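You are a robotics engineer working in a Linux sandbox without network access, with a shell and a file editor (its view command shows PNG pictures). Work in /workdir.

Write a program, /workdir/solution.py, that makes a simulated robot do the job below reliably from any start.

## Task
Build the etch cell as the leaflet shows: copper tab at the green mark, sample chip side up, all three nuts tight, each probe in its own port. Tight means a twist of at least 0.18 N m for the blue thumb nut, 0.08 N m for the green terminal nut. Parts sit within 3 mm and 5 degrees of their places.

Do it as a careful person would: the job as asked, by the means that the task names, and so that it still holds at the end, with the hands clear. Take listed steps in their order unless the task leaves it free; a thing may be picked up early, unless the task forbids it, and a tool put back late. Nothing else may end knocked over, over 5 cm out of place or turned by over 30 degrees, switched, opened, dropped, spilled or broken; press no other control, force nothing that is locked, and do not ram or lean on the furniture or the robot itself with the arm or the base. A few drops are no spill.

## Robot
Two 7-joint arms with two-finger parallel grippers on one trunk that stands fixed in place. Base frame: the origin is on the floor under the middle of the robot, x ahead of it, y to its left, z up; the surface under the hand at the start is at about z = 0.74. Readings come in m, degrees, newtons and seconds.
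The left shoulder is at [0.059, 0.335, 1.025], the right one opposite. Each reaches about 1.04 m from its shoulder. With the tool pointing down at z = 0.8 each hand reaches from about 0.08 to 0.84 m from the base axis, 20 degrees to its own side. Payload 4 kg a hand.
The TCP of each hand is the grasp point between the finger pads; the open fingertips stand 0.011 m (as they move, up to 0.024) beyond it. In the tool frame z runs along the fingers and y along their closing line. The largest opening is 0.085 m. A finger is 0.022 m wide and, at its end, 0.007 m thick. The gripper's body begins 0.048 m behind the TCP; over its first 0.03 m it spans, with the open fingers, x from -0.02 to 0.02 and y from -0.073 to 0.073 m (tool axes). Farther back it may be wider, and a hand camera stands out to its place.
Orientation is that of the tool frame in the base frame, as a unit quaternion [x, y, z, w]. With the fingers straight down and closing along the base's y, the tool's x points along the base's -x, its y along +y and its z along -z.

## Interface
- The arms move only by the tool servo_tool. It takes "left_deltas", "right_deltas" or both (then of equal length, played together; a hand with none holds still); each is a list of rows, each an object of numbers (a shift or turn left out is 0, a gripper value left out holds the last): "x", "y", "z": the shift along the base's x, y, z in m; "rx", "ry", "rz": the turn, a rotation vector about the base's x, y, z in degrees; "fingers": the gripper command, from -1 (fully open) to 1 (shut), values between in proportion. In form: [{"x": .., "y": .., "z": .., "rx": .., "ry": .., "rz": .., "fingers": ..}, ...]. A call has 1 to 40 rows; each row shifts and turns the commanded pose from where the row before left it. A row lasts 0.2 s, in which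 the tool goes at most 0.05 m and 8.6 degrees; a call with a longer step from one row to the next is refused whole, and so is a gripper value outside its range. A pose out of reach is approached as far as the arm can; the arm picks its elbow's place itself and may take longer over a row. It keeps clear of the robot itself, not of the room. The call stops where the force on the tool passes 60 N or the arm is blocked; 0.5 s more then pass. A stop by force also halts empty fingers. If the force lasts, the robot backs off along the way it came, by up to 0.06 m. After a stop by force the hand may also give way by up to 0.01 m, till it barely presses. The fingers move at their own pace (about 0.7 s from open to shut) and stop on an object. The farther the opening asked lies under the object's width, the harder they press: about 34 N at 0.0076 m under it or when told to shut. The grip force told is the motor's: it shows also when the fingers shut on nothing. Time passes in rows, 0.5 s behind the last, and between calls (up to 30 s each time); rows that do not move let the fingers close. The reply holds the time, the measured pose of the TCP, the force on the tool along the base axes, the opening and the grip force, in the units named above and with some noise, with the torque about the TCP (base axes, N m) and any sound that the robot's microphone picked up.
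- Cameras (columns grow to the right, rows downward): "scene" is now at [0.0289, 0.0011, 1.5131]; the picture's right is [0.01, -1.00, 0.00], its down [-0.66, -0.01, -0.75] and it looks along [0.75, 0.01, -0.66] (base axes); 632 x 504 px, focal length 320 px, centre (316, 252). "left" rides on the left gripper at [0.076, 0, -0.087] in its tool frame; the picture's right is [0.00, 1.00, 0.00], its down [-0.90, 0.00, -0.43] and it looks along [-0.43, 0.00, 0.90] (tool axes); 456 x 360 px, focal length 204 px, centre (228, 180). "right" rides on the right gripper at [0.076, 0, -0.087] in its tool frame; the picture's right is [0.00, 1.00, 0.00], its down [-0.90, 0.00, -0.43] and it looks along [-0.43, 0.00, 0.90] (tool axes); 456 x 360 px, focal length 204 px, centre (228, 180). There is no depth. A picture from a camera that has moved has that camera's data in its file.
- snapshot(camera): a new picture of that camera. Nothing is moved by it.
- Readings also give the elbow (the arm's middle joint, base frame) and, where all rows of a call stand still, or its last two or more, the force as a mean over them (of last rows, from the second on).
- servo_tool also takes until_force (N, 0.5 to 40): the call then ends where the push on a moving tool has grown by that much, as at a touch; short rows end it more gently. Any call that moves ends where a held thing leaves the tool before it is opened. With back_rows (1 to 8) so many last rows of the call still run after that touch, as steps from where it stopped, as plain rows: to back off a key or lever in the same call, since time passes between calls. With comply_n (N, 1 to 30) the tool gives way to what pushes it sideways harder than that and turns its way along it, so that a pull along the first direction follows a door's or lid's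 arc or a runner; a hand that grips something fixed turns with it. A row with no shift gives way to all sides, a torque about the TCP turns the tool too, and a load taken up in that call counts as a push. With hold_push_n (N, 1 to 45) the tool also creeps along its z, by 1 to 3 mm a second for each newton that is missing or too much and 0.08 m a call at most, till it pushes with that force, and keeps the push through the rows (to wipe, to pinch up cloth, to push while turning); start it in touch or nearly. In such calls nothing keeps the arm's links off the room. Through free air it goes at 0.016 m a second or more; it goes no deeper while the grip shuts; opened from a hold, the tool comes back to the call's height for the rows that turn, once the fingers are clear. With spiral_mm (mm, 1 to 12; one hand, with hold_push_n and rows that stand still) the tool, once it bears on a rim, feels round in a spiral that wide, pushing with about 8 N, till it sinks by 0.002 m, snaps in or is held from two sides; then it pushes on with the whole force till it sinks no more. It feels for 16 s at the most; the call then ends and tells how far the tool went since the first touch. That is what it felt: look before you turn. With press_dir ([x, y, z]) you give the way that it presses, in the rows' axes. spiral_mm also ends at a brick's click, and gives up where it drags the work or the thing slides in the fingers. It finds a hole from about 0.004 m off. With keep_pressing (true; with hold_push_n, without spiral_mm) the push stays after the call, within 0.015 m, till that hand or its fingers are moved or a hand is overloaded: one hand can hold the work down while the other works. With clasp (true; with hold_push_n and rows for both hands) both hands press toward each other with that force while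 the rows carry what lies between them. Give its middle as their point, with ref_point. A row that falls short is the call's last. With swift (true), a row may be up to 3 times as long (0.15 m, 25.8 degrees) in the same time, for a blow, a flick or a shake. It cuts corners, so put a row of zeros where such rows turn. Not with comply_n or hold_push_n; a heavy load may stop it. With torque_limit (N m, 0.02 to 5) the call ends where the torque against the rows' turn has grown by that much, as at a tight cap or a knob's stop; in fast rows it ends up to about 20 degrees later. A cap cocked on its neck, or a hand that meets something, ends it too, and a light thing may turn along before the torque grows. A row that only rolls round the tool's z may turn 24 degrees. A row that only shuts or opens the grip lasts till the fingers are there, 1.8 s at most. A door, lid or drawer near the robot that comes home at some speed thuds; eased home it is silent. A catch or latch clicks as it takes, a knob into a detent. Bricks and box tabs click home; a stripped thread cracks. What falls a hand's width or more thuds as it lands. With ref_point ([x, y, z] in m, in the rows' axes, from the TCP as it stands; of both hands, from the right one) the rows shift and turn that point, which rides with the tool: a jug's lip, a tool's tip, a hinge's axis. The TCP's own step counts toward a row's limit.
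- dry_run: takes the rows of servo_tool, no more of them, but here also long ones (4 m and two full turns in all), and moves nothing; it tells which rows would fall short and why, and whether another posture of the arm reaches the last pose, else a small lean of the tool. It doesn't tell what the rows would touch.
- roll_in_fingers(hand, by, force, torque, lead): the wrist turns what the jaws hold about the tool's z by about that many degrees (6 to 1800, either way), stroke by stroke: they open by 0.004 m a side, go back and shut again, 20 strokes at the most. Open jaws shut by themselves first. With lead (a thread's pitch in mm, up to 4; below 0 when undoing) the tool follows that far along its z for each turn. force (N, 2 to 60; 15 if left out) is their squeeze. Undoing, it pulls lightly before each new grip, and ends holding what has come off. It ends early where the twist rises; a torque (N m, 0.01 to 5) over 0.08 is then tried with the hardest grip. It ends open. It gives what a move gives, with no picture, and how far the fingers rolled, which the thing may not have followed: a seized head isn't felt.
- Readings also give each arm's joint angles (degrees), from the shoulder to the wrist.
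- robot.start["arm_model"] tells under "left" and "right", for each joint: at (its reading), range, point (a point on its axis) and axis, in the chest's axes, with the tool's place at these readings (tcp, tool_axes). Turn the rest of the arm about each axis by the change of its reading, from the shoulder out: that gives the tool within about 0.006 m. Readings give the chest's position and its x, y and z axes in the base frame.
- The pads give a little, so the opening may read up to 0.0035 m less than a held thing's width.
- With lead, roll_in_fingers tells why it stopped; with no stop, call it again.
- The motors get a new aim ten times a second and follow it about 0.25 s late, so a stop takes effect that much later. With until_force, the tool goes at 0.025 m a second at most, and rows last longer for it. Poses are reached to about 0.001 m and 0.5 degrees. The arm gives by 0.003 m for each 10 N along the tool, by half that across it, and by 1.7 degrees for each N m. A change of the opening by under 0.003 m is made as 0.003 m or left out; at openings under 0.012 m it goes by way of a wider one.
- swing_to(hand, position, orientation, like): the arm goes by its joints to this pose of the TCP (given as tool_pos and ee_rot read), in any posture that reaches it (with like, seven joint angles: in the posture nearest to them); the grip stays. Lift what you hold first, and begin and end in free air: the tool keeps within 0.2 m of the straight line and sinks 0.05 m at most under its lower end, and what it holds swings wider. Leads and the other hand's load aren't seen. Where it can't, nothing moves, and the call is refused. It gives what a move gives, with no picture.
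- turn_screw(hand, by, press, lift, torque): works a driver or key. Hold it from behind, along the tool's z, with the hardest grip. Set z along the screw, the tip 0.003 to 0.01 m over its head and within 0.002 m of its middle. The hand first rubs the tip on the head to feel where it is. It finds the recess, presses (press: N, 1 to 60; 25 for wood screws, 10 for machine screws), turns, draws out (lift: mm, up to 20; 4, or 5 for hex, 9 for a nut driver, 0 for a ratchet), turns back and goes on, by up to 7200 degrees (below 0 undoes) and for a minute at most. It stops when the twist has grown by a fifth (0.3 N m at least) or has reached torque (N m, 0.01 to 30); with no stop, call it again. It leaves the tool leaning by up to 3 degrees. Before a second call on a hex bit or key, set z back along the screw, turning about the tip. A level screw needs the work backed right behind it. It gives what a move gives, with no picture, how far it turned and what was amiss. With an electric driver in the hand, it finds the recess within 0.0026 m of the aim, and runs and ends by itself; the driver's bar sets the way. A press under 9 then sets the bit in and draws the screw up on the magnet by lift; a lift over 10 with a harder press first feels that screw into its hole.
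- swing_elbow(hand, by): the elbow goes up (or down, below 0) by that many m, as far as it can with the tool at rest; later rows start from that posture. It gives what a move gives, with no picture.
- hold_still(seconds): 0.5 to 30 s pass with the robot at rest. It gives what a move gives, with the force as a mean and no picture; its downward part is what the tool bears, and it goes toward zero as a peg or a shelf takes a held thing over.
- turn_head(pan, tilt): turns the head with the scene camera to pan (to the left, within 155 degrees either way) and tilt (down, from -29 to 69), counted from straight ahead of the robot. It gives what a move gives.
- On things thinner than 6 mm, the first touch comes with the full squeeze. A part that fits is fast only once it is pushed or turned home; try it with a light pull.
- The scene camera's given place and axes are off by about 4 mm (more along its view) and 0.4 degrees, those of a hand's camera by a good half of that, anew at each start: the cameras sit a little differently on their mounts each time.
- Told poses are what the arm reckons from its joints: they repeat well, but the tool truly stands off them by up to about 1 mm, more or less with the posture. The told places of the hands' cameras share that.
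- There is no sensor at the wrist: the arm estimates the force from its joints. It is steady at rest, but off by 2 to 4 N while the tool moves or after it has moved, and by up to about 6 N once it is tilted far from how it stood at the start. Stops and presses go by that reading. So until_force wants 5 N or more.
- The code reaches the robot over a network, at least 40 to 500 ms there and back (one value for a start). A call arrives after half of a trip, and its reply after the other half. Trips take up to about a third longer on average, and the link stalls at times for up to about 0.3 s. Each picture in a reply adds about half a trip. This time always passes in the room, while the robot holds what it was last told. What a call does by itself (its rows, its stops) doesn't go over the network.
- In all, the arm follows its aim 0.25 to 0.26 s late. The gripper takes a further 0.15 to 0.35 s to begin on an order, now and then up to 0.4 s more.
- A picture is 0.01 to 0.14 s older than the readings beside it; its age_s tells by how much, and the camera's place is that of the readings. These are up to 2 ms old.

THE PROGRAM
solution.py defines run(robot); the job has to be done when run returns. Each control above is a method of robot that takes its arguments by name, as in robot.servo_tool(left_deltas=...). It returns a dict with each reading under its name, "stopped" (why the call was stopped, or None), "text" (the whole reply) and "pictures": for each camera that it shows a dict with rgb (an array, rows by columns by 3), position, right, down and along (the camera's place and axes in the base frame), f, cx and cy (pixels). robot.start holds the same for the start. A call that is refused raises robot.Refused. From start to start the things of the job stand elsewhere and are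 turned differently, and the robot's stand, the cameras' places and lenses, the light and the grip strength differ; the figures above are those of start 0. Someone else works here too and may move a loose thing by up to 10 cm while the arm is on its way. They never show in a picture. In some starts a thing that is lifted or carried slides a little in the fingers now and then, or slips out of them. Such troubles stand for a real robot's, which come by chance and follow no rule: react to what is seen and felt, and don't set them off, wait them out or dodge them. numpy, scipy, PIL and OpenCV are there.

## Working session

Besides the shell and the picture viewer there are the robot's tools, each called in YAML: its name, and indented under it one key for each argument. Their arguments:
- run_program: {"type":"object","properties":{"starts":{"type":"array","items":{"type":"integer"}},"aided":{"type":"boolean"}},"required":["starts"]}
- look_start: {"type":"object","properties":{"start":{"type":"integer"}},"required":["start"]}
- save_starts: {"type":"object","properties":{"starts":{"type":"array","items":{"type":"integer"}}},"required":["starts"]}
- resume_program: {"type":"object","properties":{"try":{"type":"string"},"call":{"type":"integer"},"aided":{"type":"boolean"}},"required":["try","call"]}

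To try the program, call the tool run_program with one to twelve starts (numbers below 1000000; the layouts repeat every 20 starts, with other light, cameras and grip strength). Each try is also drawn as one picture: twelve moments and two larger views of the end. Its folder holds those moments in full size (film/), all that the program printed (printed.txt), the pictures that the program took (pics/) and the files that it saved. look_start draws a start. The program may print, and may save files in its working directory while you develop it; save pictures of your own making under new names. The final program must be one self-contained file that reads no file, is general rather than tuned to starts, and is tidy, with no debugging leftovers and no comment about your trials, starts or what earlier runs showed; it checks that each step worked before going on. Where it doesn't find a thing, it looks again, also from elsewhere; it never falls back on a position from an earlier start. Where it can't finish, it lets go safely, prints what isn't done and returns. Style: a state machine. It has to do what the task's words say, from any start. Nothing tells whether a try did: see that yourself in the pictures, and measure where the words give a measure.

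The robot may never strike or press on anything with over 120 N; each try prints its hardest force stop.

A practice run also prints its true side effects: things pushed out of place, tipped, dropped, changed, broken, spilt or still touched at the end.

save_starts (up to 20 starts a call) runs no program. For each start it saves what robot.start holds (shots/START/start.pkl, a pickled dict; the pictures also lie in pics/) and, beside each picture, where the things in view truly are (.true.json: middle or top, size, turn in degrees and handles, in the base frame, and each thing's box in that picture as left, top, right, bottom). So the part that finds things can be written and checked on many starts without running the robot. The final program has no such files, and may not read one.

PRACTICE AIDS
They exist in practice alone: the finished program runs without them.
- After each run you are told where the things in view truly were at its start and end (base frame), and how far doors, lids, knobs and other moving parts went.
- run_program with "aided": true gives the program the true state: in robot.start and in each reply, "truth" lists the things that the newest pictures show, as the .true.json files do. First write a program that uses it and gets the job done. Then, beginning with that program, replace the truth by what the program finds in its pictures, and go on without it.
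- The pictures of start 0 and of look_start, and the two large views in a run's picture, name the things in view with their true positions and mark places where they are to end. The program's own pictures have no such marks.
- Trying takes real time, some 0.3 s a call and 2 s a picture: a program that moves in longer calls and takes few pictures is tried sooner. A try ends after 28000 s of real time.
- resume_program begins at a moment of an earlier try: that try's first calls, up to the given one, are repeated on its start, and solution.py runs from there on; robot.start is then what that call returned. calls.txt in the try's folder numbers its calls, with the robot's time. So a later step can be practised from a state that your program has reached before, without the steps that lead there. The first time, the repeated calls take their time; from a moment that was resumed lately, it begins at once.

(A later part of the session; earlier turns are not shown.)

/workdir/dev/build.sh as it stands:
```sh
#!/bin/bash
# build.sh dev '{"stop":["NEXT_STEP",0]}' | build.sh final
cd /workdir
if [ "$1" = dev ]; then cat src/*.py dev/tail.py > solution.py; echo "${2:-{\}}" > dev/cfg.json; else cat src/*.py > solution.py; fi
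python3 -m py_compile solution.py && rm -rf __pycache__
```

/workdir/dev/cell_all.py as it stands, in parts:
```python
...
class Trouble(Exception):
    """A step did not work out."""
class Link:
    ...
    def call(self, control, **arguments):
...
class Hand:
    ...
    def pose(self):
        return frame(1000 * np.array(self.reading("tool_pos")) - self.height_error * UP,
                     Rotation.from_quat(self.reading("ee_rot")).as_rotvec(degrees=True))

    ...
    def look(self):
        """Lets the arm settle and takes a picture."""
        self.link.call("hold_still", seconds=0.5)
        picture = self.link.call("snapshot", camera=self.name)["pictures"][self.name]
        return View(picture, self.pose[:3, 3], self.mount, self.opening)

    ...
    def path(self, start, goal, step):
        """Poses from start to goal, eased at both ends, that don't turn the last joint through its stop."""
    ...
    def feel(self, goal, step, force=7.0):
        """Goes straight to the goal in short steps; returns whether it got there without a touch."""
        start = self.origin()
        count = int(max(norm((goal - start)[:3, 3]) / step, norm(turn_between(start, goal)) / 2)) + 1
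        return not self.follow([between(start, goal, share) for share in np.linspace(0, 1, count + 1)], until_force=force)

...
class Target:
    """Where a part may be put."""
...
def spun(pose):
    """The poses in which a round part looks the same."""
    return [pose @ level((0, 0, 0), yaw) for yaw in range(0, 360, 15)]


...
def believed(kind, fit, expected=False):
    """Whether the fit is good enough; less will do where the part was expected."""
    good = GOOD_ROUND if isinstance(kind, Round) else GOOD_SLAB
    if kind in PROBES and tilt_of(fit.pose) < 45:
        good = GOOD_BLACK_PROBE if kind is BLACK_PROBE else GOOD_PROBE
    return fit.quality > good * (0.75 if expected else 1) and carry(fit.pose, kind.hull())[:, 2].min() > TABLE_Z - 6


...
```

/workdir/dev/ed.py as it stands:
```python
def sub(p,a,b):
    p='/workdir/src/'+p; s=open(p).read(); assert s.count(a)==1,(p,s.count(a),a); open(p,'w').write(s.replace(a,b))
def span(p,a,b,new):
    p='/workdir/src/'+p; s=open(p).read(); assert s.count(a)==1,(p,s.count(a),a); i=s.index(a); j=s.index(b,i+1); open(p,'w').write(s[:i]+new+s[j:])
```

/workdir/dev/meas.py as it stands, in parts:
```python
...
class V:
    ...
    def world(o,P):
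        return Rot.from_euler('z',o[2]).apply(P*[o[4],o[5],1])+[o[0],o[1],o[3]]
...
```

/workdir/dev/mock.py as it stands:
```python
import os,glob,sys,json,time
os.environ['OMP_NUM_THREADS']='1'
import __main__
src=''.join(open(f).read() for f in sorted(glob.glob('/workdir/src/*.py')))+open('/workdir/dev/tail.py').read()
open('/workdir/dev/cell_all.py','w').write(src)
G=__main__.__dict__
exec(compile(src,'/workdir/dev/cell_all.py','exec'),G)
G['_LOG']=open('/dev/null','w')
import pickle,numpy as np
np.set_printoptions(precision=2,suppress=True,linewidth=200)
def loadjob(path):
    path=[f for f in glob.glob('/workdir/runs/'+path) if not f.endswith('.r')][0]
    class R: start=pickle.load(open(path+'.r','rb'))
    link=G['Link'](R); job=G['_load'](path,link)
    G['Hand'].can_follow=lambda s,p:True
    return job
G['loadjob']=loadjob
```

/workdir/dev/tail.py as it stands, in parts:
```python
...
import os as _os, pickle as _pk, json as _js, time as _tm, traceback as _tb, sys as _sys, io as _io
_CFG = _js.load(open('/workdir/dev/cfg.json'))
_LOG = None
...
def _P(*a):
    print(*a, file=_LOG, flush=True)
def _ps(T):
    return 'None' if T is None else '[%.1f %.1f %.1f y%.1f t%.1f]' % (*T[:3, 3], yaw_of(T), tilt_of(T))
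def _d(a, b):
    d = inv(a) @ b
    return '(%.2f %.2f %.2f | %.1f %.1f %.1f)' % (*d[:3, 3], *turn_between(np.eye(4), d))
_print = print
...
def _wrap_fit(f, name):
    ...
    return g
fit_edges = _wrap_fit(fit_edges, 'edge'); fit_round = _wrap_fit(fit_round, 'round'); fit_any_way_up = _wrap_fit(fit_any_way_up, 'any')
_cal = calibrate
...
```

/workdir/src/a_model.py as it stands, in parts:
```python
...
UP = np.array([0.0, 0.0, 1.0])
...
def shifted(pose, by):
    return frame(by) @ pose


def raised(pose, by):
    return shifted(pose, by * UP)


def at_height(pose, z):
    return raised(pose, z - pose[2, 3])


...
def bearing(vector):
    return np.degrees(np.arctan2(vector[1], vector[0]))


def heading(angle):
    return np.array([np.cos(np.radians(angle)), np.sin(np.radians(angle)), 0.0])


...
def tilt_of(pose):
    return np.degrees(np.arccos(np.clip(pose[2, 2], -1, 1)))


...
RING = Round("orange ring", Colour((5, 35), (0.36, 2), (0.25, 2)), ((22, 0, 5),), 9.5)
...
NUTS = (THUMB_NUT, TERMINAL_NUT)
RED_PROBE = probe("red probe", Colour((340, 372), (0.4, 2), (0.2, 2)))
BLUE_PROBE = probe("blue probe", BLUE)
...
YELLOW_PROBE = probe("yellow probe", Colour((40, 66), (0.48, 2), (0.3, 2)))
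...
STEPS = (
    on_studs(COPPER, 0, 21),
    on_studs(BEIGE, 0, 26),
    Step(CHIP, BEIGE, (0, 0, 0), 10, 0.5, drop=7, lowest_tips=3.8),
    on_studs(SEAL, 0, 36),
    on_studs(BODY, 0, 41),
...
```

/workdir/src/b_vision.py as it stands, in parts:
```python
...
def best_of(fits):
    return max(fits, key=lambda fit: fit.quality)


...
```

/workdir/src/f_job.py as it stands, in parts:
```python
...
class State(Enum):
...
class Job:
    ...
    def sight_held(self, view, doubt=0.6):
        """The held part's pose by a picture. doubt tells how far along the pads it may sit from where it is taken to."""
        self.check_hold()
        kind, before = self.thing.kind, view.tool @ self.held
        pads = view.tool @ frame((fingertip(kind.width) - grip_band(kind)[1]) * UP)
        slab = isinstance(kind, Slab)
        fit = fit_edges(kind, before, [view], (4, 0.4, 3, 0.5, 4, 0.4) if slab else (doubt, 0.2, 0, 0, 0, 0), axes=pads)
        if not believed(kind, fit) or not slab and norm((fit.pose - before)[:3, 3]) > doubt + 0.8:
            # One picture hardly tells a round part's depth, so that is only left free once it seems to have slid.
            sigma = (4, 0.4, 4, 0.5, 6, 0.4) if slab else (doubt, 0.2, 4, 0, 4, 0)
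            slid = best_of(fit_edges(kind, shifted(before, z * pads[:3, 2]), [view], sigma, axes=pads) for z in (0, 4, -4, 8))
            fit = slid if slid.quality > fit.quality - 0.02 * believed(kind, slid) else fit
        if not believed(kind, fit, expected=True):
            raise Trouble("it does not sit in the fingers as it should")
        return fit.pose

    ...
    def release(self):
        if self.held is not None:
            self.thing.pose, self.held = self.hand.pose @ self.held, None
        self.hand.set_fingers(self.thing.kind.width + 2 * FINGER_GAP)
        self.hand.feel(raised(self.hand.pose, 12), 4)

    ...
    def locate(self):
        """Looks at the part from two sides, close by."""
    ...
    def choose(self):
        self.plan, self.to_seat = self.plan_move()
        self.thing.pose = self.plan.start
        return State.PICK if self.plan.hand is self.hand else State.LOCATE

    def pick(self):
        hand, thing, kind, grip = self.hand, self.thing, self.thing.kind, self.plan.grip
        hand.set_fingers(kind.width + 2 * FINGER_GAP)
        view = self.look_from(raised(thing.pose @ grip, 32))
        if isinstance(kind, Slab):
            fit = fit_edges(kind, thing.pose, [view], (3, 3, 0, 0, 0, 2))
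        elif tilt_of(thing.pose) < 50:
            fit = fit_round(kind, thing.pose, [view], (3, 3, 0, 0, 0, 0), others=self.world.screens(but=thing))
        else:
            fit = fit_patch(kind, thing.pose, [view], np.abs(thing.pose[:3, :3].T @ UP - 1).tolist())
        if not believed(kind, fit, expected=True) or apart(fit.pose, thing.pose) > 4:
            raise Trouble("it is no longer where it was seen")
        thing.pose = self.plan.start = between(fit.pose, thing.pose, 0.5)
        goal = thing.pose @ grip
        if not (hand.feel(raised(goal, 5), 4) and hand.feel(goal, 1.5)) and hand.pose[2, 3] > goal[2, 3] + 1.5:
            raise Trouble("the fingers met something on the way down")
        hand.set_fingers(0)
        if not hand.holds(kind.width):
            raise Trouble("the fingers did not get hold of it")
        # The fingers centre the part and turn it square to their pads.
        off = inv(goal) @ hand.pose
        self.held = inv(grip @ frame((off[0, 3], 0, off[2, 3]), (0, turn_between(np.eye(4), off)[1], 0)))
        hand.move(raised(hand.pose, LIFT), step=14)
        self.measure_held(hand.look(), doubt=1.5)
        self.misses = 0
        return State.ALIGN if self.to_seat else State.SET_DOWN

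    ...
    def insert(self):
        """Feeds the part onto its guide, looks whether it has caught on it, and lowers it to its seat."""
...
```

```bash
cd /workdir/dev; cat > /tmp/e4.py <<'EOF'
import sys; sys.path.insert(0,'/workdir/dev')
from ed import *
sub('f_job.py','np.abs(thing.pose[:3, :3].T @ UP - 1).tolist())','(2, 2, 2, 0, 0, 0))')
span('f_job.py','            slid = best_of(fit_edges','        if not believed(kind, fit, expected=True):\n            raise Trouble("it does not sit','''            slid = [fit_edges(kind, shifted(before, z * pads[:3, 2]), [view], sigma, axes=pads) for z in (0, 4, -4, 8)]
            fit = best_of([*slid, fit])
''')
sub('../dev/tail.py',"fit_any_way_up = _wrap_fit(fit_any_way_up, 'any')","fit_any_way_up = _wrap_fit(fit_any_way_up, 'any'); fit_patch = _wrap_fit(fit_patch, 'patch')")
EOF
python3 /tmp/e4.py
cat > p4.py <<'EOF'
_START=int(_os.getcwd().split('start')[-1]) if 'start' in _os.getcwd() else -1
_P('cwd',_os.getcwd())
_T0=[t for t in job.link.readings['truth']]
_odd=any(('nut' in t['name'] and t['tilt']>8) or ('ring' in t['name'] and (t['centre'][2]<.746 or t['centre'][0]>.7)) for t in _T0)
def _spiral(self):
    for kind,off,width,push in ((YELLOW_PROBE,1.6,3,8),(RED_PROBE,-2.5,4,5),(BLUE_PROBE,3.2,5,12)):
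        self.step=next(s for s in STEPS if s.kind is kind); self.thing=next(t for t in self.world.parts if t.kind is kind); self.plan=None
        self.locate()
        self.seat_target=lambda:Target(spun(self.thing.pose),44)
        while self.choose() is not State.PICK: self.locate()
        self.pick(); h=self.hand
        goal=shifted(self.plan.start@inv(self.held),off*heading(bearing(h.pose[:3,0])))
        h.feel(raised(goal,47),3); ok=h.feel(raised(goal,37),1.2); _P('touch',not ok, h.pose[2,3]-goal[2,3])
        self.sight_held(h.look()); h.aim=None
        try: r=self.link.call('servo_tool',**{h.name+'_deltas':[{}]*3},hold_push_n=push,spiral_mm=width,press_dir=[0,0,-1]); _P('SPIRAL',r['stopped'],[l for l in r['text'].split('\n') if not l.startswith(('left','right','chest','head'))])
        except Trouble as e: _P(e)
        _P('after',h.pose[:3,3]-goal[:3,3],_d(goal,h.pose))
        try: self.sight_held(h.look())
        except Trouble as e: _P(e)
        h.feel(at_height(h.pose,goal[2,3]),2); _P('down',h.pose[:3,3]-goal[:3,3])
        self.release()
    return State.FINISH
_tested=[]
def _right(self):
    W=self.world
    if self.thing is not None and self.thing not in _tested: return State.LOCATE
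    def odd(t):
        if t.kind in NUTS: return t.pose is None or tilt_of(t.pose)>8
        return t.kind is RING and (t.pose is None or t.pose[2,3]<745 or t.pose[0,3]>700)
    todo=[t for t in W.parts if odd(t) and t not in _tested]
    if not todo: return State.FINISH if _tested else _spiral(self)
    self.thing=todo[0]; self.step=STEPS[W.parts.index(self.thing)]; self.plan=None
    return State.LOCATE
Job.next_step=_right
_choose=Job.choose
def _ch(self):
    if 'seat_target' in self.__dict__: return _choose(self)
    if self.thing.kind in NUTS and tilt_of(self.thing.pose)<8 or self.thing.kind is RING and self.detours[self.step] and self.thing.pose[0,3]<520:
        _print('OK',self.thing.kind.name,_ps(self.thing.pose),'detours',self.detours[self.step]); _tested.append(self.thing); return State.NEXT_STEP
    return _choose(self)
Job.choose=_ch
_st=Job.seat_target
Job.seat_target=lambda self:Target([]) if self.thing.kind is RING else _st(self)
EOF
cd ..; dev/build.sh dev '{"patch":"/workdir/dev/p4.py","troubles":4}'; cd dev; (timeout 500 python3 t17.py 0 > /tmp/s0.txt 2>&1 &) ; timeout 500 python3 t17.py 1 > /tmp/s1.txt 2>&1; sleep 10; cat /tmp/s0.txt /tmp/s1.txt | sort | cut -c1-220
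```

```text
101 green  [466. 357.] brg 173 q0.97 r:90>0(t32>60 ov5.0) r:0>seat(t0>0 ov10.9) 0s
104 green  [687. 431.] brg 90 q0.97 l:90>0(t45>45 ov6.0) l:0>seat(t0>0 ov10.9) 0s
105 blue t [ 480. -363.] brg -180 q0.96 r:21>0(t19>5 ov9.0) l:0>seat(t0>0 ov10.9) 0s
106 blue t [ 613. -527.] brg -123 q0.87 r:180>90(t20>70 ov6.2) r:90>0(t20>70 ov11.0) r:0>seat(t0>0 ov10.9) 0s
106 green  [813. 155.] brg -13 q0.98 l:90>90(t15>15 ov11.0) l:90>0(t20>70 ov11.0) l:0>seat(t0>0 ov10.9) 1s
108 green  [480. 306.] brg -166 q0.94 l:22>0(t22>5 ov9.0) l:0>seat(t0>0 ov10.9) 0s
108 orange [ 806. -347.] brg 0 q0.95 r:0>seat(t10>10 ov3.0) 0s
109 orange [ 708. -478.] brg 0 q0.89 r:0>seat(t0>0 ov3.9) 0s
110 green  [494. 384.] brg 100 q0.96 l:90>0(t45>45 ov8.7) l:0>seat(t0>0 ov10.9) 0s
110 orange [ 760. -394.] brg 0 q0.94 r:0>seat(t10>10 ov2.0) 1s
111 blue t [ 479. -266.] brg 178 q0.94 r:21>0(t18>10 ov11.0) r:0>seat(t0>0 ov10.9) 0s
112 blue t [ 484. -423.] brg -155 q0.96 r:23>0(t23>0 ov10.9) l:0>seat(t0>0 ov10.9) 0s
112 green  [464. 339.] brg -171 q0.97 l:90>0(t29>65 ov2.3) l:0>seat(t0>0 ov10.9) 0s
112 orange [ 670. -428.] brg 0 q0.87 r:0>seat(t10>10 ov3.0) 1s
113 green  [689. 329.] brg 70 q0.97 l:90>0(t20>70 ov11.0) l:0>seat(t0>0 ov10.9) 0s
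114 blue t [ 479. -311.] brg 178 q0.93 r:21>0(t17>10 ov11.0) r:0>seat(t0>0 ov10.9) 0s
118 blue t [ 464. -315.] brg -101 q0.95 r:90>0(t45>45 ov8.7) l:0>seat(t0>0 ov10.9) 0s
118 green  [466. 399.] brg -167 q0.98 r:90>0(t45>45 ov8.7) r:0>seat(t0>0 ov10.9) 0s
```

run_program:
  starts: [101,102,104,105,106,108,110,112,113,118,115]
  aided: true

```text
start 101: the program ran to its end; ended at 225 s after 98 calls; force stops 0; side effects: none; picture: runs/020_start101/film.png
truly, at the start (base frame, m): etch cell base middle [0.667, -0.028, 0.779], turned -89.0 degrees; copper contact plate middle [0.576, 0.301, 0.765], turned -98.0 degrees; beige sample plate middle [0.672, 0.235, 0.761], turned -90.0 degrees; purple chip sample middle [0.525, 0.155, 0.753], turned -90.0 degrees; black seal plate middle [0.75, 0.235, 0.758], turned -90.0 degrees; white cell body middle [0.685, -0.295, 0.775], turned -90.0 degrees; orange spacer ring middle [0.608, -0.341, 0.75], turned 25.0 degrees; orange spacer ring middle [0.58, -0.394, 0.75], turned -122.0 degrees; grey cell lid middle [0.595, -0.233, 0.756], turned -90.0 degrees; red counter electrode middle [0.762, -0.317, 0.787], turned -90.0 degrees; blue reference electrode middle [0.762, -0.229, 0.787], turned -90.0 degrees; black heat probe middle [0.762, -0.361, 0.787], turned -90.0 degrees; yellow gas tube middle [0.762, -0.273, 0.787], turned -90.0 degrees; blue thumb nut middle [0.535, -0.323, 0.756], turned 90.0 degrees; blue thumb nut middle [0.535, -0.381, 0.756], turned 90.0 degrees; green terminal nut middle [0.466, 0.357, 0.75], turned 79.0 degrees
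truly, at the end (base frame, m): etch cell base middle [0.667, -0.028, 0.779], turned -89.0 degrees; copper contact plate middle [0.576, 0.301, 0.765], turned -98.0 degrees; beige sample plate middle [0.672, 0.235, 0.761], turned -90.0 degrees; purple chip sample middle [0.525, 0.155, 0.753], turned -90.0 degrees; black seal plate middle [0.75, 0.235, 0.758], turned -90.0 degrees; white cell body middle [0.685, -0.295, 0.775], turned -90.0 degrees; orange spacer ring middle [0.58, -0.394, 0.75], turned -122.0 degrees; grey cell lid middle [0.595, -0.233, 0.756], turned -90.0 degrees; blue thumb nut middle [0.535, -0.323, 0.756], turned 90.0 degrees; blue thumb nut middle [0.535, -0.381, 0.756], turned 90.0 degrees; green terminal nut middle [0.49, 0.0, 0.748], turned 67.0 degrees; probe parts board middle [0.64, -0.295, 0.767], turned -90.0 degrees; plate parts board middle [0.64, 0.235, 0.748], turned -90.0 degrees
OK green terminal nut [490.1 0.1 740.0 y0.0 t0.0] detours 1
#98 Not done: copper plate, beige sample plate, purple chip sample, black seal plate, white cell body, orange ring, orange ring, blue thumb nut, blue thumb nut, green terminal nut, grey lid, yellow probe, black probe, blue probe, red probe.
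steps done 0 calls 98 real 349 cpu 33 MB 131

start 102: the program ran to its end; ended at 260 s after 154 calls; force stops 0; side effects: none; picture: runs/020_start102/film.png
truly, at the start (base frame, m): etch cell base middle [0.676, -0.035, 0.779], turned -85.0 degrees; copper contact plate middle [0.564, 0.269, 0.765], turned -90.0 degrees; beige sample plate middle [0.665, 0.269, 0.761], turned -90.0 degrees; purple chip sample middle [0.518, 0.189, 0.753], turned -90.0 degrees; black seal plate middle [0.743, 0.269, 0.758], turned -90.0 degrees; white cell body middle [0.685, -0.295, 0.775], turned -90.0 degrees; orange spacer ring middle [0.509, -0.259, 0.75], turned 151.0 degrees; orange spacer ring middle [0.611, -0.389, 0.75], turned 65.0 degrees; grey cell lid middle [0.595, -0.233, 0.756], turned -90.0 degrees; red counter electrode middle [0.762, -0.317, 0.787], turned -90.0 degrees; blue reference electrode middle [0.762, -0.229, 0.787], turned -90.0 degrees; black heat probe middle [0.762, -0.361, 0.787], turned -90.0 degrees; yellow gas tube middle [0.762, -0.273, 0.787], turned -90.0 degrees; blue thumb nut middle [0.535, -0.323, 0.756], turned 90.0 degrees; blue thumb nut middle [0.559, -0.39, 0.756], turned 135.0 degrees; green terminal nut middle [0.518, 0.349, 0.756], turned 90.0 degrees
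truly, at the end (base frame, m): etch cell base middle [0.676, -0.035, 0.779], turned -85.0 degrees; copper contact plate middle [0.564, 0.269, 0.765], turned -90.0 degrees; beige sample plate middle [0.665, 0.269, 0.761], turned -90.0 degrees; purple chip sample middle [0.518, 0.189, 0.753], turned -90.0 degrees; black seal plate middle [0.743, 0.269, 0.758], turned -90.0 degrees; white cell body middle [0.685, -0.295, 0.775], turned -90.0 degrees; grey cell lid middle [0.595, -0.233, 0.756], turned -90.0 degrees; blue reference electrode middle [0.762, -0.228, 0.787], turned -89.0 degrees; blue thumb nut middle [0.535, -0.323, 0.756], turned 90.0 degrees; blue thumb nut middle [0.559, -0.39, 0.756], turned 135.0 degrees; green terminal nut middle [0.518, 0.349, 0.756], turned 90.0 degrees; probe parts board middle [0.64, -0.295, 0.767], turned -90.0 degrees; etch cell leaflet middle [0.911, -0.047, 0.873], turned -87.0 degrees; plate parts board middle [0.633, 0.269, 0.748], turned -90.0 degrees
#27 copper plate: swing_to was refused: it found no way there; nothing moved
Traceback (most recent call last):
  File "solution.py", line 2133, in run
    _save(job, name); _pk.dump({k: v for k, v in job.link.readings.items() if k not in ('pictures', 'truth')}, open(name + '.r', 'wb'))
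    ~~~~~^^^^^^^^^^^
  File "solution.py", line 2102, in _save
    with open(name, 'wb') as f: _Pickler(f).dump(job)
                                ~~~~~~~~~~~~~~~~^^^^^
AttributeError: Can't get local object '_spiral.<locals>.<lambda>'

steps done 0 calls 153 real 480 cpu 30 MB 131

start 104: the program ran to its end; ended at 286 s after 147 calls; force stops 0; side effects: none; picture: runs/020_start104/film.png
truly, at the start (base frame, m): etch cell base middle [0.644, 0.017, 0.779], turned -93.0 degrees; copper contact plate middle [0.571, 0.285, 0.765], turned -90.0 degrees; beige sample plate middle [0.672, 0.285, 0.761], turned -90.0 degrees; purple chip sample middle [0.525, 0.205, 0.753], turned -90.0 degrees; black seal plate middle [0.75, 0.285, 0.758], turned -90.0 degrees; white cell body middle [0.685, -0.245, 0.775], turned -90.0 degrees; orange spacer ring middle [0.526, -0.225, 0.75], turned -12.0 degrees; orange spacer ring middle [0.605, -0.342, 0.75], turned -146.0 degrees; grey cell lid middle [0.595, -0.183, 0.756], turned -90.0 degrees; red counter electrode middle [0.762, -0.267, 0.787], turned -90.0 degrees; blue reference electrode middle [0.762, -0.179, 0.787], turned -90.0 degrees; black heat probe middle [0.762, -0.311, 0.787], turned -90.0 degrees; yellow gas tube middle [0.762, -0.223, 0.787], turned -90.0 degrees; blue thumb nut middle [0.532, -0.302, 0.756], turned -175.0 degrees; blue thumb nut middle [0.511, -0.351, 0.756], turned 54.0 degrees; green terminal nut middle [0.687, 0.431, 0.75], turned 4.0 degrees
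truly, at the end (base frame, m): etch cell base middle [0.644, 0.017, 0.779], turned -93.0 degrees; copper contact plate middle [0.571, 0.285, 0.765], turned -90.0 degrees; beige sample plate middle [0.672, 0.285, 0.761], turned -90.0 degrees; purple chip sample middle [0.525, 0.205, 0.753], turned -90.0 degrees; black seal plate middle [0.75, 0.285, 0.758], turned -90.0 degrees; white cell body middle [0.685, -0.245, 0.775], turned -90.0 degrees; orange spacer ring middle [0.526, -0.225, 0.75], turned -12.0 degrees; orange spacer ring middle [0.605, -0.342, 0.75], turned -146.0 degrees; grey cell lid middle [0.595, -0.183, 0.756], turned -90.0 degrees; red counter electrode middle [0.762, -0.267, 0.787], turned -90.0 degrees; blue reference electrode middle [0.762, -0.179, 0.787], turned -90.0 degrees; black heat probe middle [0.762, -0.311, 0.787], turned -90.0 degrees; yellow gas tube middle [0.762, -0.223, 0.787], turned -90.0 degrees; blue thumb nut middle [0.532, -0.302, 0.756], turned -175.0 degrees; blue thumb nut middle [0.511, -0.351, 0.756], turned 54.0 degrees; green terminal nut middle [0.491, 0.03, 0.748], turned 170.0 degrees
OK blue thumb nut [511.1 -350.5 748.0 y0.0 t0.0] detours 0
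#80 green terminal nut: the left hand did not get where it was sent: stopped in row 4 (left hand): the held thing left the tool; the commanded pose is now the measured one
#87 green terminal nut: looking for it
OK green terminal nut [489.9 30.0 740.0 y0.0 t0.0] detours 3
#147 Not done: copper plate, beige sample plate, purple chip sample, black seal plate, white cell body, orange ring, orange ring, blue thumb nut, blue thumb nut, green terminal nut, grey lid, yellow probe, black probe, blue probe, red probe.
steps done 0 calls 147 real 442 cpu 39 MB 130

start 105: the program ran to its end; ended at 186 s after 88 calls; force stops 0; side effects: none; picture: runs/020_start105/film.png
truly, at the start (base frame, m): etch cell base middle [0.644, -0.023, 0.779], turned -95.0 degrees; copper contact plate middle [0.567, 0.264, 0.765], turned -87.0 degrees; beige sample plate middle [0.668, 0.269, 0.761], turned -87.0 degrees; purple chip sample middle [0.525, 0.182, 0.753], turned -87.0 degrees; black seal plate middle [0.746, 0.273, 0.758], turned -87.0 degrees; white cell body middle [0.685, -0.295, 0.775], turned -90.0 degrees; orange spacer ring middle [0.574, -0.312, 0.75], turned -8.0 degrees; orange spacer ring middle [0.6, -0.397, 0.75], turned -21.0 degrees; grey cell lid middle [0.595, -0.233, 0.756], turned -90.0 degrees; red counter electrode middle [0.762, -0.317, 0.787], turned -90.0 degrees; blue reference electrode middle [0.762, -0.229, 0.787], turned -90.0 degrees; black heat probe middle [0.762, -0.361, 0.787], turned -90.0 degrees; yellow gas tube middle [0.762, -0.273, 0.787], turned -90.0 degrees; blue thumb nut middle [0.48, -0.363, 0.75], turned -111.0 degrees; blue thumb nut middle [0.535, -0.381, 0.756], turned 90.0 degrees; green terminal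 nut middle [0.517, 0.342, 0.756], turned 93.0 degrees
truly, at the end (base frame, m): etch cell base middle [0.644, -0.023, 0.779], turned -95.0 degrees; copper contact plate middle [0.567, 0.264, 0.765], turned -87.0 degrees; beige sample plate middle [0.668, 0.269, 0.761], turned -87.0 degrees; purple chip sample middle [0.525, 0.182, 0.753], turned -87.0 degrees; black seal plate middle [0.746, 0.273, 0.758], turned -87.0 degrees; white cell body middle [0.685, -0.295, 0.775], turned -90.0 degrees; orange spacer ring middle [0.574, -0.312, 0.75], turned -8.0 degrees; orange spacer ring middle [0.6, -0.397, 0.75], turned -21.0 degrees; grey cell lid middle [0.595, -0.233, 0.756], turned -90.0 degrees; black heat probe middle [0.762, -0.361, 0.787], turned -90.0 degrees; blue thumb nut middle [0.49, 0.001, 0.748], turned -88.0 degrees; blue thumb nut middle [0.535, -0.381, 0.756], turned 90.0 degrees; green terminal nut middle [0.517, 0.342, 0.756], turned 93.0 degrees; probe parts board middle [0.64, -0.295, 0.767], turned -90.0 degrees; plate parts board middle [0.636, 0.267, 0.748], turned -87.0 degrees
OK blue thumb nut [489.9 0.7 740.0 y0.0 t0.0] detours 1
#88 Not done: copper plate, beige sample plate, purple chip sample, black seal plate, white cell body, orange ring, orange ring, blue thumb nut, blue thumb nut, green terminal nut, grey lid, yellow probe, black probe, blue probe, red probe.
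steps done 0 calls 88 real 337 cpu 30 MB 131

start 106: the program ran to its end; ended at 373 s after 173 calls; force stops 0; side effects: none; picture: runs/020_start106/film.png
truly, at the start (base frame, m): etch cell base middle [0.668, -0.092, 0.779], turned -90.0 degrees; copper contact plate middle [0.553, 0.298, 0.761], turned 98.0 degrees; beige sample plate middle [0.672, 0.185, 0.761], turned -90.0 degrees; purple chip sample middle [0.525, 0.105, 0.753], turned -90.0 degrees; black seal plate middle [0.75, 0.185, 0.758], turned -90.0 degrees; white cell body middle [0.685, -0.345, 0.775], turned -90.0 degrees; orange spacer ring middle [0.6, -0.373, 0.75], turned -90.0 degrees; orange spacer ring middle [0.6, -0.429, 0.75], turned -90.0 degrees; grey cell lid middle [0.595, -0.283, 0.756], turned -90.0 degrees; red counter electrode middle [0.762, -0.367, 0.787], turned -90.0 degrees; blue reference electrode middle [0.762, -0.279, 0.787], turned -90.0 degrees; black heat probe middle [0.762, -0.411, 0.787], turned -90.0 degrees; yellow gas tube middle [0.762, -0.323, 0.787], turned -90.0 degrees; blue thumb nut middle [0.515, -0.336, 0.756], turned 99.0 degrees; blue thumb nut middle [0.613, -0.527, 0.748], turned -94.0 degrees; green terminal nut middle [0.813, 0.155, 0.75], turned 78.0 degrees
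truly, at the end (base frame, m): etch cell base middle [0.668, -0.092, 0.779], turned -90.0 degrees; copper contact plate middle [0.553, 0.298, 0.761], turned 98.0 degrees; beige sample plate middle [0.672, 0.185, 0.761], turned -90.0 degrees; purple chip sample middle [0.525, 0.105, 0.753], turned -90.0 degrees; black seal plate middle [0.75, 0.185, 0.758], turned -90.0 degrees; white cell body middle [0.685, -0.345, 0.775], turned -90.0 degrees; orange spacer ring middle [0.6, -0.373, 0.75], turned -90.0 degrees; orange spacer ring middle [0.6, -0.429, 0.75], turned -90.0 degrees; grey cell lid middle [0.595, -0.283, 0.756], turned -90.0 degrees; red counter electrode middle [0.762, -0.367, 0.787], turned -90.0 degrees; blue reference electrode middle [0.762, -0.279, 0.787], turned -90.0 degrees; black heat probe middle [0.762, -0.411, 0.787], turned -90.0 degrees; yellow gas tube middle [0.762, -0.323, 0.787], turned -90.0 degrees; blue thumb nut middle [0.515, -0.336, 0.756], turned 99.0 degrees; blue thumb nut middle [0.504, -0.148, 0.748], turned 88.0 degrees; green terminal nut middle [0.491, -0.03, 0.748], turned -37.0 degrees
OK blue thumb nut [515.1 -336.5 748.0 y0.0 t0.0] detours 0
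#76 blue thumb nut: the right hand did not get where it was sent: stopped in row 7 (right hand): the held thing left the tool; the commanded pose is now the measured one
#98 blue thumb nut: the right hand did not get where it was sent: stopped in row 28 (right hand): the held thing left the tool; the commanded pose is now the measured one
#105 blue thumb nut: looking for it
OK blue thumb nut [503.6 -148.6 740.0 y0.0 t0.0] detours 1
OK green terminal nut [491.0 -29.2 740.0 y0.0 t0.0] detours 2
#173 Not done: copper plate, beige sample plate, purple chip sample, black seal plate, white cell body, orange ring, orange ring, blue thumb nut, blue thumb nut, green terminal nut, grey lid, yellow probe, black probe, blue probe, red probe.
steps done 0 calls 173 real 582 cpu 45 MB 130

start 108: the program ran to its end; ended at 275 s after 134 calls; force stops 0; side effects: none; picture: runs/020_start108/film.png
truly, at the start (base frame, m): etch cell base middle [0.639, -0.025, 0.779], turned -94.0 degrees; copper contact plate middle [0.571, 0.235, 0.765], turned -90.0 degrees; beige sample plate middle [0.672, 0.235, 0.761], turned -90.0 degrees; purple chip sample middle [0.525, 0.155, 0.753], turned -90.0 degrees; black seal plate middle [0.75, 0.235, 0.758], turned -90.0 degrees; white cell body middle [0.685, -0.295, 0.775], turned -90.0 degrees; orange spacer ring middle [0.6, -0.326, 0.75], turned 32.0 degrees; grey cell lid middle [0.595, -0.233, 0.756], turned -90.0 degrees; red counter electrode middle [0.762, -0.317, 0.787], turned -90.0 degrees; blue reference electrode middle [0.762, -0.229, 0.787], turned -90.0 degrees; black heat probe middle [0.762, -0.361, 0.787], turned -90.0 degrees; yellow gas tube middle [0.762, -0.273, 0.787], turned -90.0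 degrees; blue thumb nut middle [0.528, -0.369, 0.756], turned 2.0 degrees; blue thumb nut middle [0.576, -0.398, 0.756], turned -78.0 degrees; green terminal nut middle [0.48, 0.306, 0.75], turned 81.0 degrees; probe parts board middle [0.64, -0.295, 0.767], turned -90.0 degrees
truly, at the end (base frame, m): etch cell base middle [0.639, -0.025, 0.779], turned -94.0 degrees; copper contact plate middle [0.571, 0.235, 0.765], turned -90.0 degrees; beige sample plate middle [0.672, 0.235, 0.761], turned -90.0 degrees; purple chip sample middle [0.525, 0.155, 0.753], turned -90.0 degrees; black seal plate middle [0.75, 0.235, 0.758], turned -90.0 degrees; white cell body middle [0.685, -0.295, 0.775], turned -90.0 degrees; orange spacer ring middle [0.47, 0.0, 0.742], turned -115.0 degrees; grey cell lid middle [0.595, -0.233, 0.756], turned -90.0 degrees; blue thumb nut middle [0.528, -0.369, 0.756], turned 2.0 degrees; blue thumb nut middle [0.576, -0.398, 0.756], turned -78.0 degrees; green terminal nut middle [0.47, -0.091, 0.748], turned 49.0 degrees; probe parts board middle [0.64, -0.295, 0.767], turned -90.0 degrees; plate parts board middle [0.64, 0.235, 0.748], turned -90.0 degrees
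not found in survey ['orange ring']
#53 orange ring: looking for it
OK orange ring [470.1 0.3 740.0 y0.0 t0.0] detours 2
OK green terminal nut [469.6 -90.6 740.0 y0.0 t0.0] detours 1
#134 Not done: copper plate, beige sample plate, purple chip sample, black seal plate, white cell body, orange ring, orange ring, blue thumb nut, blue thumb nut, green terminal nut, grey lid, yellow probe, black probe, blue probe, red probe.
steps done 0 calls 134 real 461 cpu 36 MB 132

start 110: the program ran to its end; ended at 543 s after 294 calls; force stops 0; side effects: none; picture: runs/020_start110/film.png
truly, at the start (base frame, m): etch cell base middle [0.687, -0.033, 0.779], turned -85.0 degrees; copper contact plate middle [0.483, 0.213, 0.76], turned 0.0 degrees; beige sample plate middle [0.672, 0.235, 0.761], turned -90.0 degrees; purple chip sample middle [0.525, 0.155, 0.753], turned -90.0 degrees; black seal plate middle [0.75, 0.235, 0.758], turned -90.0 degrees; white cell body middle [0.685, -0.295, 0.775], turned -90.0 degrees; orange spacer ring middle [0.76, -0.394, 0.75], turned 8.0 degrees; orange spacer ring middle [0.534, -0.24, 0.75], turned -158.0 degrees; grey cell lid middle [0.595, -0.233, 0.756], turned -90.0 degrees; red counter electrode middle [0.762, -0.317, 0.787], turned -90.0 degrees; blue reference electrode middle [0.762, -0.229, 0.787], turned -90.0 degrees; black heat probe middle [0.762, -0.361, 0.787], turned -90.0 degrees; yellow gas tube middle [0.762, -0.273, 0.787], turned -90.0 degrees; blue thumb nut middle [0.594, -0.329, 0.756], turned 46.0 degrees; blue thumb nut middle [0.507, -0.371, 0.756], turned -142.0 degrees; green terminal nut middle [0.494, 0.384, 0.75], turned -171.0 degrees
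truly, at the end (base frame, m): etch cell base middle [0.687, -0.033, 0.779], turned -85.0 degrees; copper contact plate middle [0.483, 0.213, 0.76], turned 0.0 degrees; beige sample plate middle [0.672, 0.235, 0.761], turned -90.0 degrees; purple chip sample middle [0.525, 0.155, 0.753], turned -90.0 degrees; black seal plate middle [0.75, 0.235, 0.758], turned -90.0 degrees; white cell body middle [0.685, -0.295, 0.775], turned -90.0 degrees; grey cell lid middle [0.595, -0.233, 0.756], turned -90.0 degrees; blue thumb nut middle [0.594, -0.329, 0.756], turned 46.0 degrees; blue thumb nut middle [0.507, -0.371, 0.756], turned -142.0 degrees; green terminal nut middle [0.494, 0.384, 0.75], turned -171.0 degrees; probe parts board middle [0.64, -0.295, 0.767], turned -90.0 degrees; plate parts board middle [0.64, 0.235, 0.748], turned -90.0 degrees
#65 orange ring: it is no longer where it was seen
#80 orange ring: it is no longer where it was seen
#90 orange ring: looking for it
#110 orange ring: looking for it
#130 orange ring: looking for it
#150 orange ring: looking for it
#170 orange ring: looking for it
#190 orange ring: looking for it
#210 orange ring: looking for it
#230 orange ring: looking for it
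#250 orange ring: looking for it
#250 orange ring: it does not get any nearer to its seat
#290 orange ring: it is no longer where it was seen
#294 Not done: copper plate, beige sample plate, purple chip sample, black seal plate, white cell body, orange ring, orange ring, blue thumb nut, blue thumb nut, green terminal nut, grey lid, yellow probe, black probe, blue probe, red probe.
steps done 0 calls 294 real 758 cpu 75 MB 131

start 112: the program ran to its end; ended at 314 s after 157 calls; force stops 0; side effects: none; picture: runs/020_start112/film.png
truly, at the start (base frame, m): etch cell base middle [0.66, -0.034, 0.779], turned -86.0 degrees; copper contact plate middle [0.571, 0.235, 0.765], turned -90.0 degrees; beige sample plate middle [0.672, 0.235, 0.761], turned -90.0 degrees; purple chip sample middle [0.525, 0.155, 0.753], turned -90.0 degrees; black seal plate middle [0.75, 0.235, 0.758], turned -90.0 degrees; white cell body middle [0.685, -0.295, 0.775], turned -90.0 degrees; orange spacer ring middle [0.67, -0.428, 0.742], turned -124.0 degrees; orange spacer ring middle [0.541, -0.248, 0.75], turned 79.0 degrees; grey cell lid middle [0.595, -0.233, 0.756], turned -90.0 degrees; red counter electrode middle [0.762, -0.317, 0.787], turned -90.0 degrees; blue reference electrode middle [0.762, -0.229, 0.787], turned -90.0 degrees; black heat probe middle [0.762, -0.361, 0.787], turned -90.0 degrees; yellow gas tube middle [0.762, -0.273, 0.787], turned -90.0 degrees; blue thumb nut middle [0.506, -0.335, 0.756], turned -87.0 degrees; blue thumb nut middle [0.484, -0.423, 0.75], turned -86.0 degrees; green terminal nut middle [0.464, 0.339, 0.75], turned 99.0 degrees
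truly, at the end (base frame, m): etch cell base middle [0.66, -0.034, 0.779], turned -86.0 degrees; copper contact plate middle [0.571, 0.235, 0.765], turned -90.0 degrees; beige sample plate middle [0.672, 0.235, 0.761], turned -90.0 degrees; purple chip sample middle [0.525, 0.155, 0.753], turned -90.0 degrees; black seal plate middle [0.75, 0.235, 0.758], turned -90.0 degrees; white cell body middle [0.685, -0.295, 0.775], turned -90.0 degrees; orange spacer ring middle [0.49, 0.0, 0.742], turned -105.0 degrees; grey cell lid middle [0.595, -0.233, 0.756], turned -90.0 degrees; blue thumb nut middle [0.506, -0.335, 0.756], turned -87.0 degrees; blue thumb nut middle [0.49, -0.09, 0.748], turned -11.0 degrees; green terminal nut middle [0.391, -0.001, 0.748], turned 176.0 degrees; probe parts board middle [0.64, -0.295, 0.767], turned -90.0 degrees; plate parts board middle [0.64, 0.235, 0.748], turned -90.0 degrees
OK orange ring [489.4 0.1 740.0 y0.0 t0.0] detours 1
OK blue thumb nut [489.8 -89.7 740.0 y0.0 t0.0] detours 1
OK green terminal nut [390.4 -0.4 740.0 y0.0 t0.0] detours 1
#157 Not done: copper plate, beige sample plate, purple chip sample, black seal plate, white cell body, orange ring, orange ring, blue thumb nut, blue thumb nut, green terminal nut, grey lid, yellow probe, black probe, blue probe, red probe.
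steps done 0 calls 157 real 507 cpu 37 MB 132

start 113: the program ran to its end; ended at 209 s after 89 calls; force stops 0; side effects: none; picture: runs/020_start113/film.png
truly, at the start (base frame, m): etch cell base middle [0.63, -0.076, 0.779], turned -94.0 degrees; copper contact plate middle [0.571, 0.185, 0.765], turned -90.0 degrees; beige sample plate middle [0.672, 0.185, 0.761], turned -90.0 degrees; purple chip sample middle [0.525, 0.105, 0.753], turned -90.0 degrees; black seal plate middle [0.75, 0.185, 0.758], turned -90.0 degrees; white cell body middle [0.685, -0.345, 0.775], turned -90.0 degrees; orange spacer ring middle [0.578, -0.402, 0.75], turned -20.0 degrees; orange spacer ring middle [0.617, -0.441, 0.75], turned 7.0 degrees; grey cell lid middle [0.595, -0.283, 0.756], turned -90.0 degrees; red counter electrode middle [0.762, -0.367, 0.787], turned -90.0 degrees; blue reference electrode middle [0.762, -0.279, 0.787], turned -90.0 degrees; black heat probe middle [0.762, -0.411, 0.787], turned -90.0 degrees; yellow gas tube middle [0.762, -0.323, 0.787], turned -90.0 degrees; blue thumb nut middle [0.535, -0.373, 0.756], turned 90.0 degrees; blue thumb nut middle [0.535, -0.431, 0.756], turned 90.0 degrees; green terminal nut middle [0.689, 0.329, 0.75], turned -18.0 degrees
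truly, at the end (base frame, m): etch cell base middle [0.63, -0.076, 0.779], turned -94.0 degrees; copper contact plate middle [0.571, 0.185, 0.765], turned -90.0 degrees; beige sample plate middle [0.672, 0.185, 0.761], turned -90.0 degrees; purple chip sample middle [0.525, 0.105, 0.753], turned -90.0 degrees; black seal plate middle [0.75, 0.185, 0.758], turned -90.0 degrees; white cell body middle [0.685, -0.345, 0.775], turned -90.0 degrees; orange spacer ring middle [0.578, -0.402, 0.75], turned -20.0 degrees; orange spacer ring middle [0.617, -0.441, 0.75], turned 7.0 degrees; grey cell lid middle [0.595, -0.283, 0.756], turned -90.0 degrees; blue thumb nut middle [0.535, -0.373, 0.756], turned 90.0 degrees; blue thumb nut middle [0.535, -0.431, 0.756], turned 90.0 degrees; green terminal nut middle [0.471, -0.03, 0.748], turned 168.0 degrees; probe parts board middle [0.64, -0.345, 0.767], turned -90.0 degrees
OK green terminal nut [470.8 -30.1 740.0 y0.0 t0.0] detours 1
#89 Not done: copper plate, beige sample plate, purple chip sample, black seal plate, white cell body, orange ring, orange ring, blue thumb nut, blue thumb nut, green terminal nut, grey lid, yellow probe, black probe, blue probe, red probe.
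steps done 0 calls 89 real 364 cpu 36 MB 130

start 118: the program ran to its end; ended at 691 s after 329 calls; force stops 0; side effects: none; picture: runs/020_start118/film.png
truly, at the start (base frame, m): etch cell base middle [0.646, 0.068, 0.779], turned -93.0 degrees; copper contact plate middle [0.571, 0.335, 0.765], turned -90.0 degrees; beige sample plate middle [0.672, 0.335, 0.761], turned -90.0 degrees; purple chip sample middle [0.525, 0.255, 0.753], turned -90.0 degrees; black seal plate middle [0.75, 0.335, 0.758], turned -90.0 degrees; white cell body middle [0.685, -0.195, 0.775], turned -90.0 degrees; orange spacer ring middle [0.607, -0.233, 0.75], turned -176.0 degrees; orange spacer ring middle [0.521, -0.169, 0.75], turned 57.0 degrees; grey cell lid middle [0.595, -0.133, 0.756], turned -90.0 degrees; red counter electrode middle [0.762, -0.217, 0.787], turned -90.0 degrees; blue reference electrode middle [0.762, -0.129, 0.787], turned -90.0 degrees; black heat probe middle [0.762, -0.261, 0.787], turned -90.0 degrees; yellow gas tube middle [0.762, -0.173, 0.787], turned -90.0 degrees; blue thumb nut middle [0.536, -0.287, 0.756], turned 22.0 degrees; blue thumb nut middle [0.464, -0.315, 0.752], turned -12.0 degrees; green terminal nut middle [0.466, 0.399, 0.75], turned -78.0 degrees
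truly, at the end (base frame, m): etch cell base middle [0.646, 0.068, 0.779], turned -93.0 degrees; copper contact plate middle [0.571, 0.335, 0.765], turned -90.0 degrees; beige sample plate middle [0.672, 0.335, 0.761], turned -90.0 degrees; purple chip sample middle [0.525, 0.255, 0.753], turned -90.0 degrees; black seal plate middle [0.75, 0.335, 0.758], turned -90.0 degrees; white cell body middle [0.685, -0.195, 0.775], turned -90.0 degrees; orange spacer ring middle [0.607, -0.233, 0.75], turned -176.0 degrees; orange spacer ring middle [0.521, -0.169, 0.75], turned 57.0 degrees; grey cell lid middle [0.595, -0.133, 0.756], turned -90.0 degrees; blue thumb nut middle [0.536, -0.287, 0.756], turned 22.0 degrees; blue thumb nut middle [0.489, 0.061, 0.748], turned 5.0 degrees; green terminal nut middle [0.466, 0.399, 0.75], turned -78.0 degrees; plate parts board middle [0.64, 0.335, 0.748], turned -90.0 degrees
OK blue thumb nut [489.6 61.2 740.0 y0.0 t0.0] detours 1
#103 green terminal nut: looking for it
#120 green terminal nut: looking for it
#137 green terminal nut: looking for it
#154 green terminal nut: looking for it
#171 green terminal nut: looking for it
#188 green terminal nut: looking for it
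#205 green terminal nut: looking for it
#222 green terminal nut: looking for it
#239 green terminal nut: looking for it
#239 green terminal nut: it does not get any nearer to its seat
#256 green terminal nut: looking for it
#256 green terminal nut: it does not get any nearer to its seat
#290 green terminal nut: it is no longer where it was seen
#328 green terminal nut: looking for it
#328 green terminal nut: it does not get any nearer to its seat
#329 Not done: copper plate, beige sample plate, purple chip sample, black seal plate, white cell body, orange ring, orange ring, blue thumb nut, blue thumb nut, green terminal nut, grey lid, yellow probe, black probe, blue probe, red probe.
steps done 0 calls 329 real 931 cpu 83 MB 131

start 115: the program ran to its end; ended at 233 s after 139 calls; force stops 0; side effects: none; picture: runs/020_start115/film.png
truly, at the start (base frame, m): etch cell base middle [0.634, -0.033, 0.779], turned -90.0 degrees; copper contact plate middle [0.547, 0.261, 0.765], turned -94.0 degrees; beige sample plate middle [0.648, 0.255, 0.761], turned -94.0 degrees; purple chip sample middle [0.497, 0.184, 0.753], turned -94.0 degrees; black seal plate middle [0.726, 0.25, 0.758], turned -94.0 degrees; white cell body middle [0.685, -0.295, 0.775], turned -90.0 degrees; orange spacer ring middle [0.627, -0.333, 0.75], turned 110.0 degrees; orange spacer ring middle [0.6, -0.379, 0.75], turned -90.0 degrees; grey cell lid middle [0.595, -0.233, 0.756], turned -90.0 degrees; red counter electrode middle [0.762, -0.317, 0.787], turned -90.0 degrees; blue reference electrode middle [0.762, -0.229, 0.787], turned -90.0 degrees; black heat probe middle [0.762, -0.361, 0.787], turned -90.0 degrees; yellow gas tube middle [0.762, -0.273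, 0.787], turned -90.0 degrees; blue thumb nut middle [0.511, -0.312, 0.756], turned -84.0 degrees; blue thumb nut middle [0.535, -0.381, 0.756], turned 90.0 degrees; green terminal nut middle [0.507, 0.344, 0.756], turned 86.0 degrees
truly, at the end (base frame, m): etch cell base middle [0.634, -0.033, 0.779], turned -90.0 degrees; copper contact plate middle [0.547, 0.261, 0.765], turned -94.0 degrees; beige sample plate middle [0.648, 0.255, 0.761], turned -94.0 degrees; purple chip sample middle [0.497, 0.184, 0.753], turned -94.0 degrees; black seal plate middle [0.726, 0.25, 0.758], turned -94.0 degrees; white cell body middle [0.685, -0.294, 0.775], turned -90.0 degrees; orange spacer ring middle [0.627, -0.333, 0.75], turned 110.0 degrees; orange spacer ring middle [0.6, -0.379, 0.75], turned -90.0 degrees; grey cell lid middle [0.595, -0.233, 0.756], turned -90.0 degrees; blue reference electrode middle [0.762, -0.228, 0.787], turned -91.0 degrees; blue thumb nut middle [0.511, -0.312, 0.756], turned -84.0 degrees; blue thumb nut middle [0.535, -0.381, 0.756], turned 90.0 degrees; green terminal nut middle [0.507, 0.344, 0.756], turned 86.0 degrees; probe parts board middle [0.64, -0.295, 0.767], turned -90.0 degrees; etch cell leaflet middle [0.914, -0.025, 0.873], turned -91.0 degrees; plate parts board middle [0.616, 0.257, 0.748], turned -94.0 degrees
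Traceback (most recent call last):
  File "solution.py", line 2133, in run
    _save(job, name); _pk.dump({k: v for k, v in job.link.readings.items() if k not in ('pictures', 'truth')}, open(name + '.r', 'wb'))
    ~~~~~^^^^^^^^^^^
  File "solution.py", line 2102, in _save
    with open(name, 'wb') as f: _Pickler(f).dump(job)
                                ~~~~~~~~~~~~~~~~^^^^^
AttributeError: Can't get local object '_spiral.<locals>.<lambda>'

steps done 0 calls 139 real 465 cpu 29 MB 131
```

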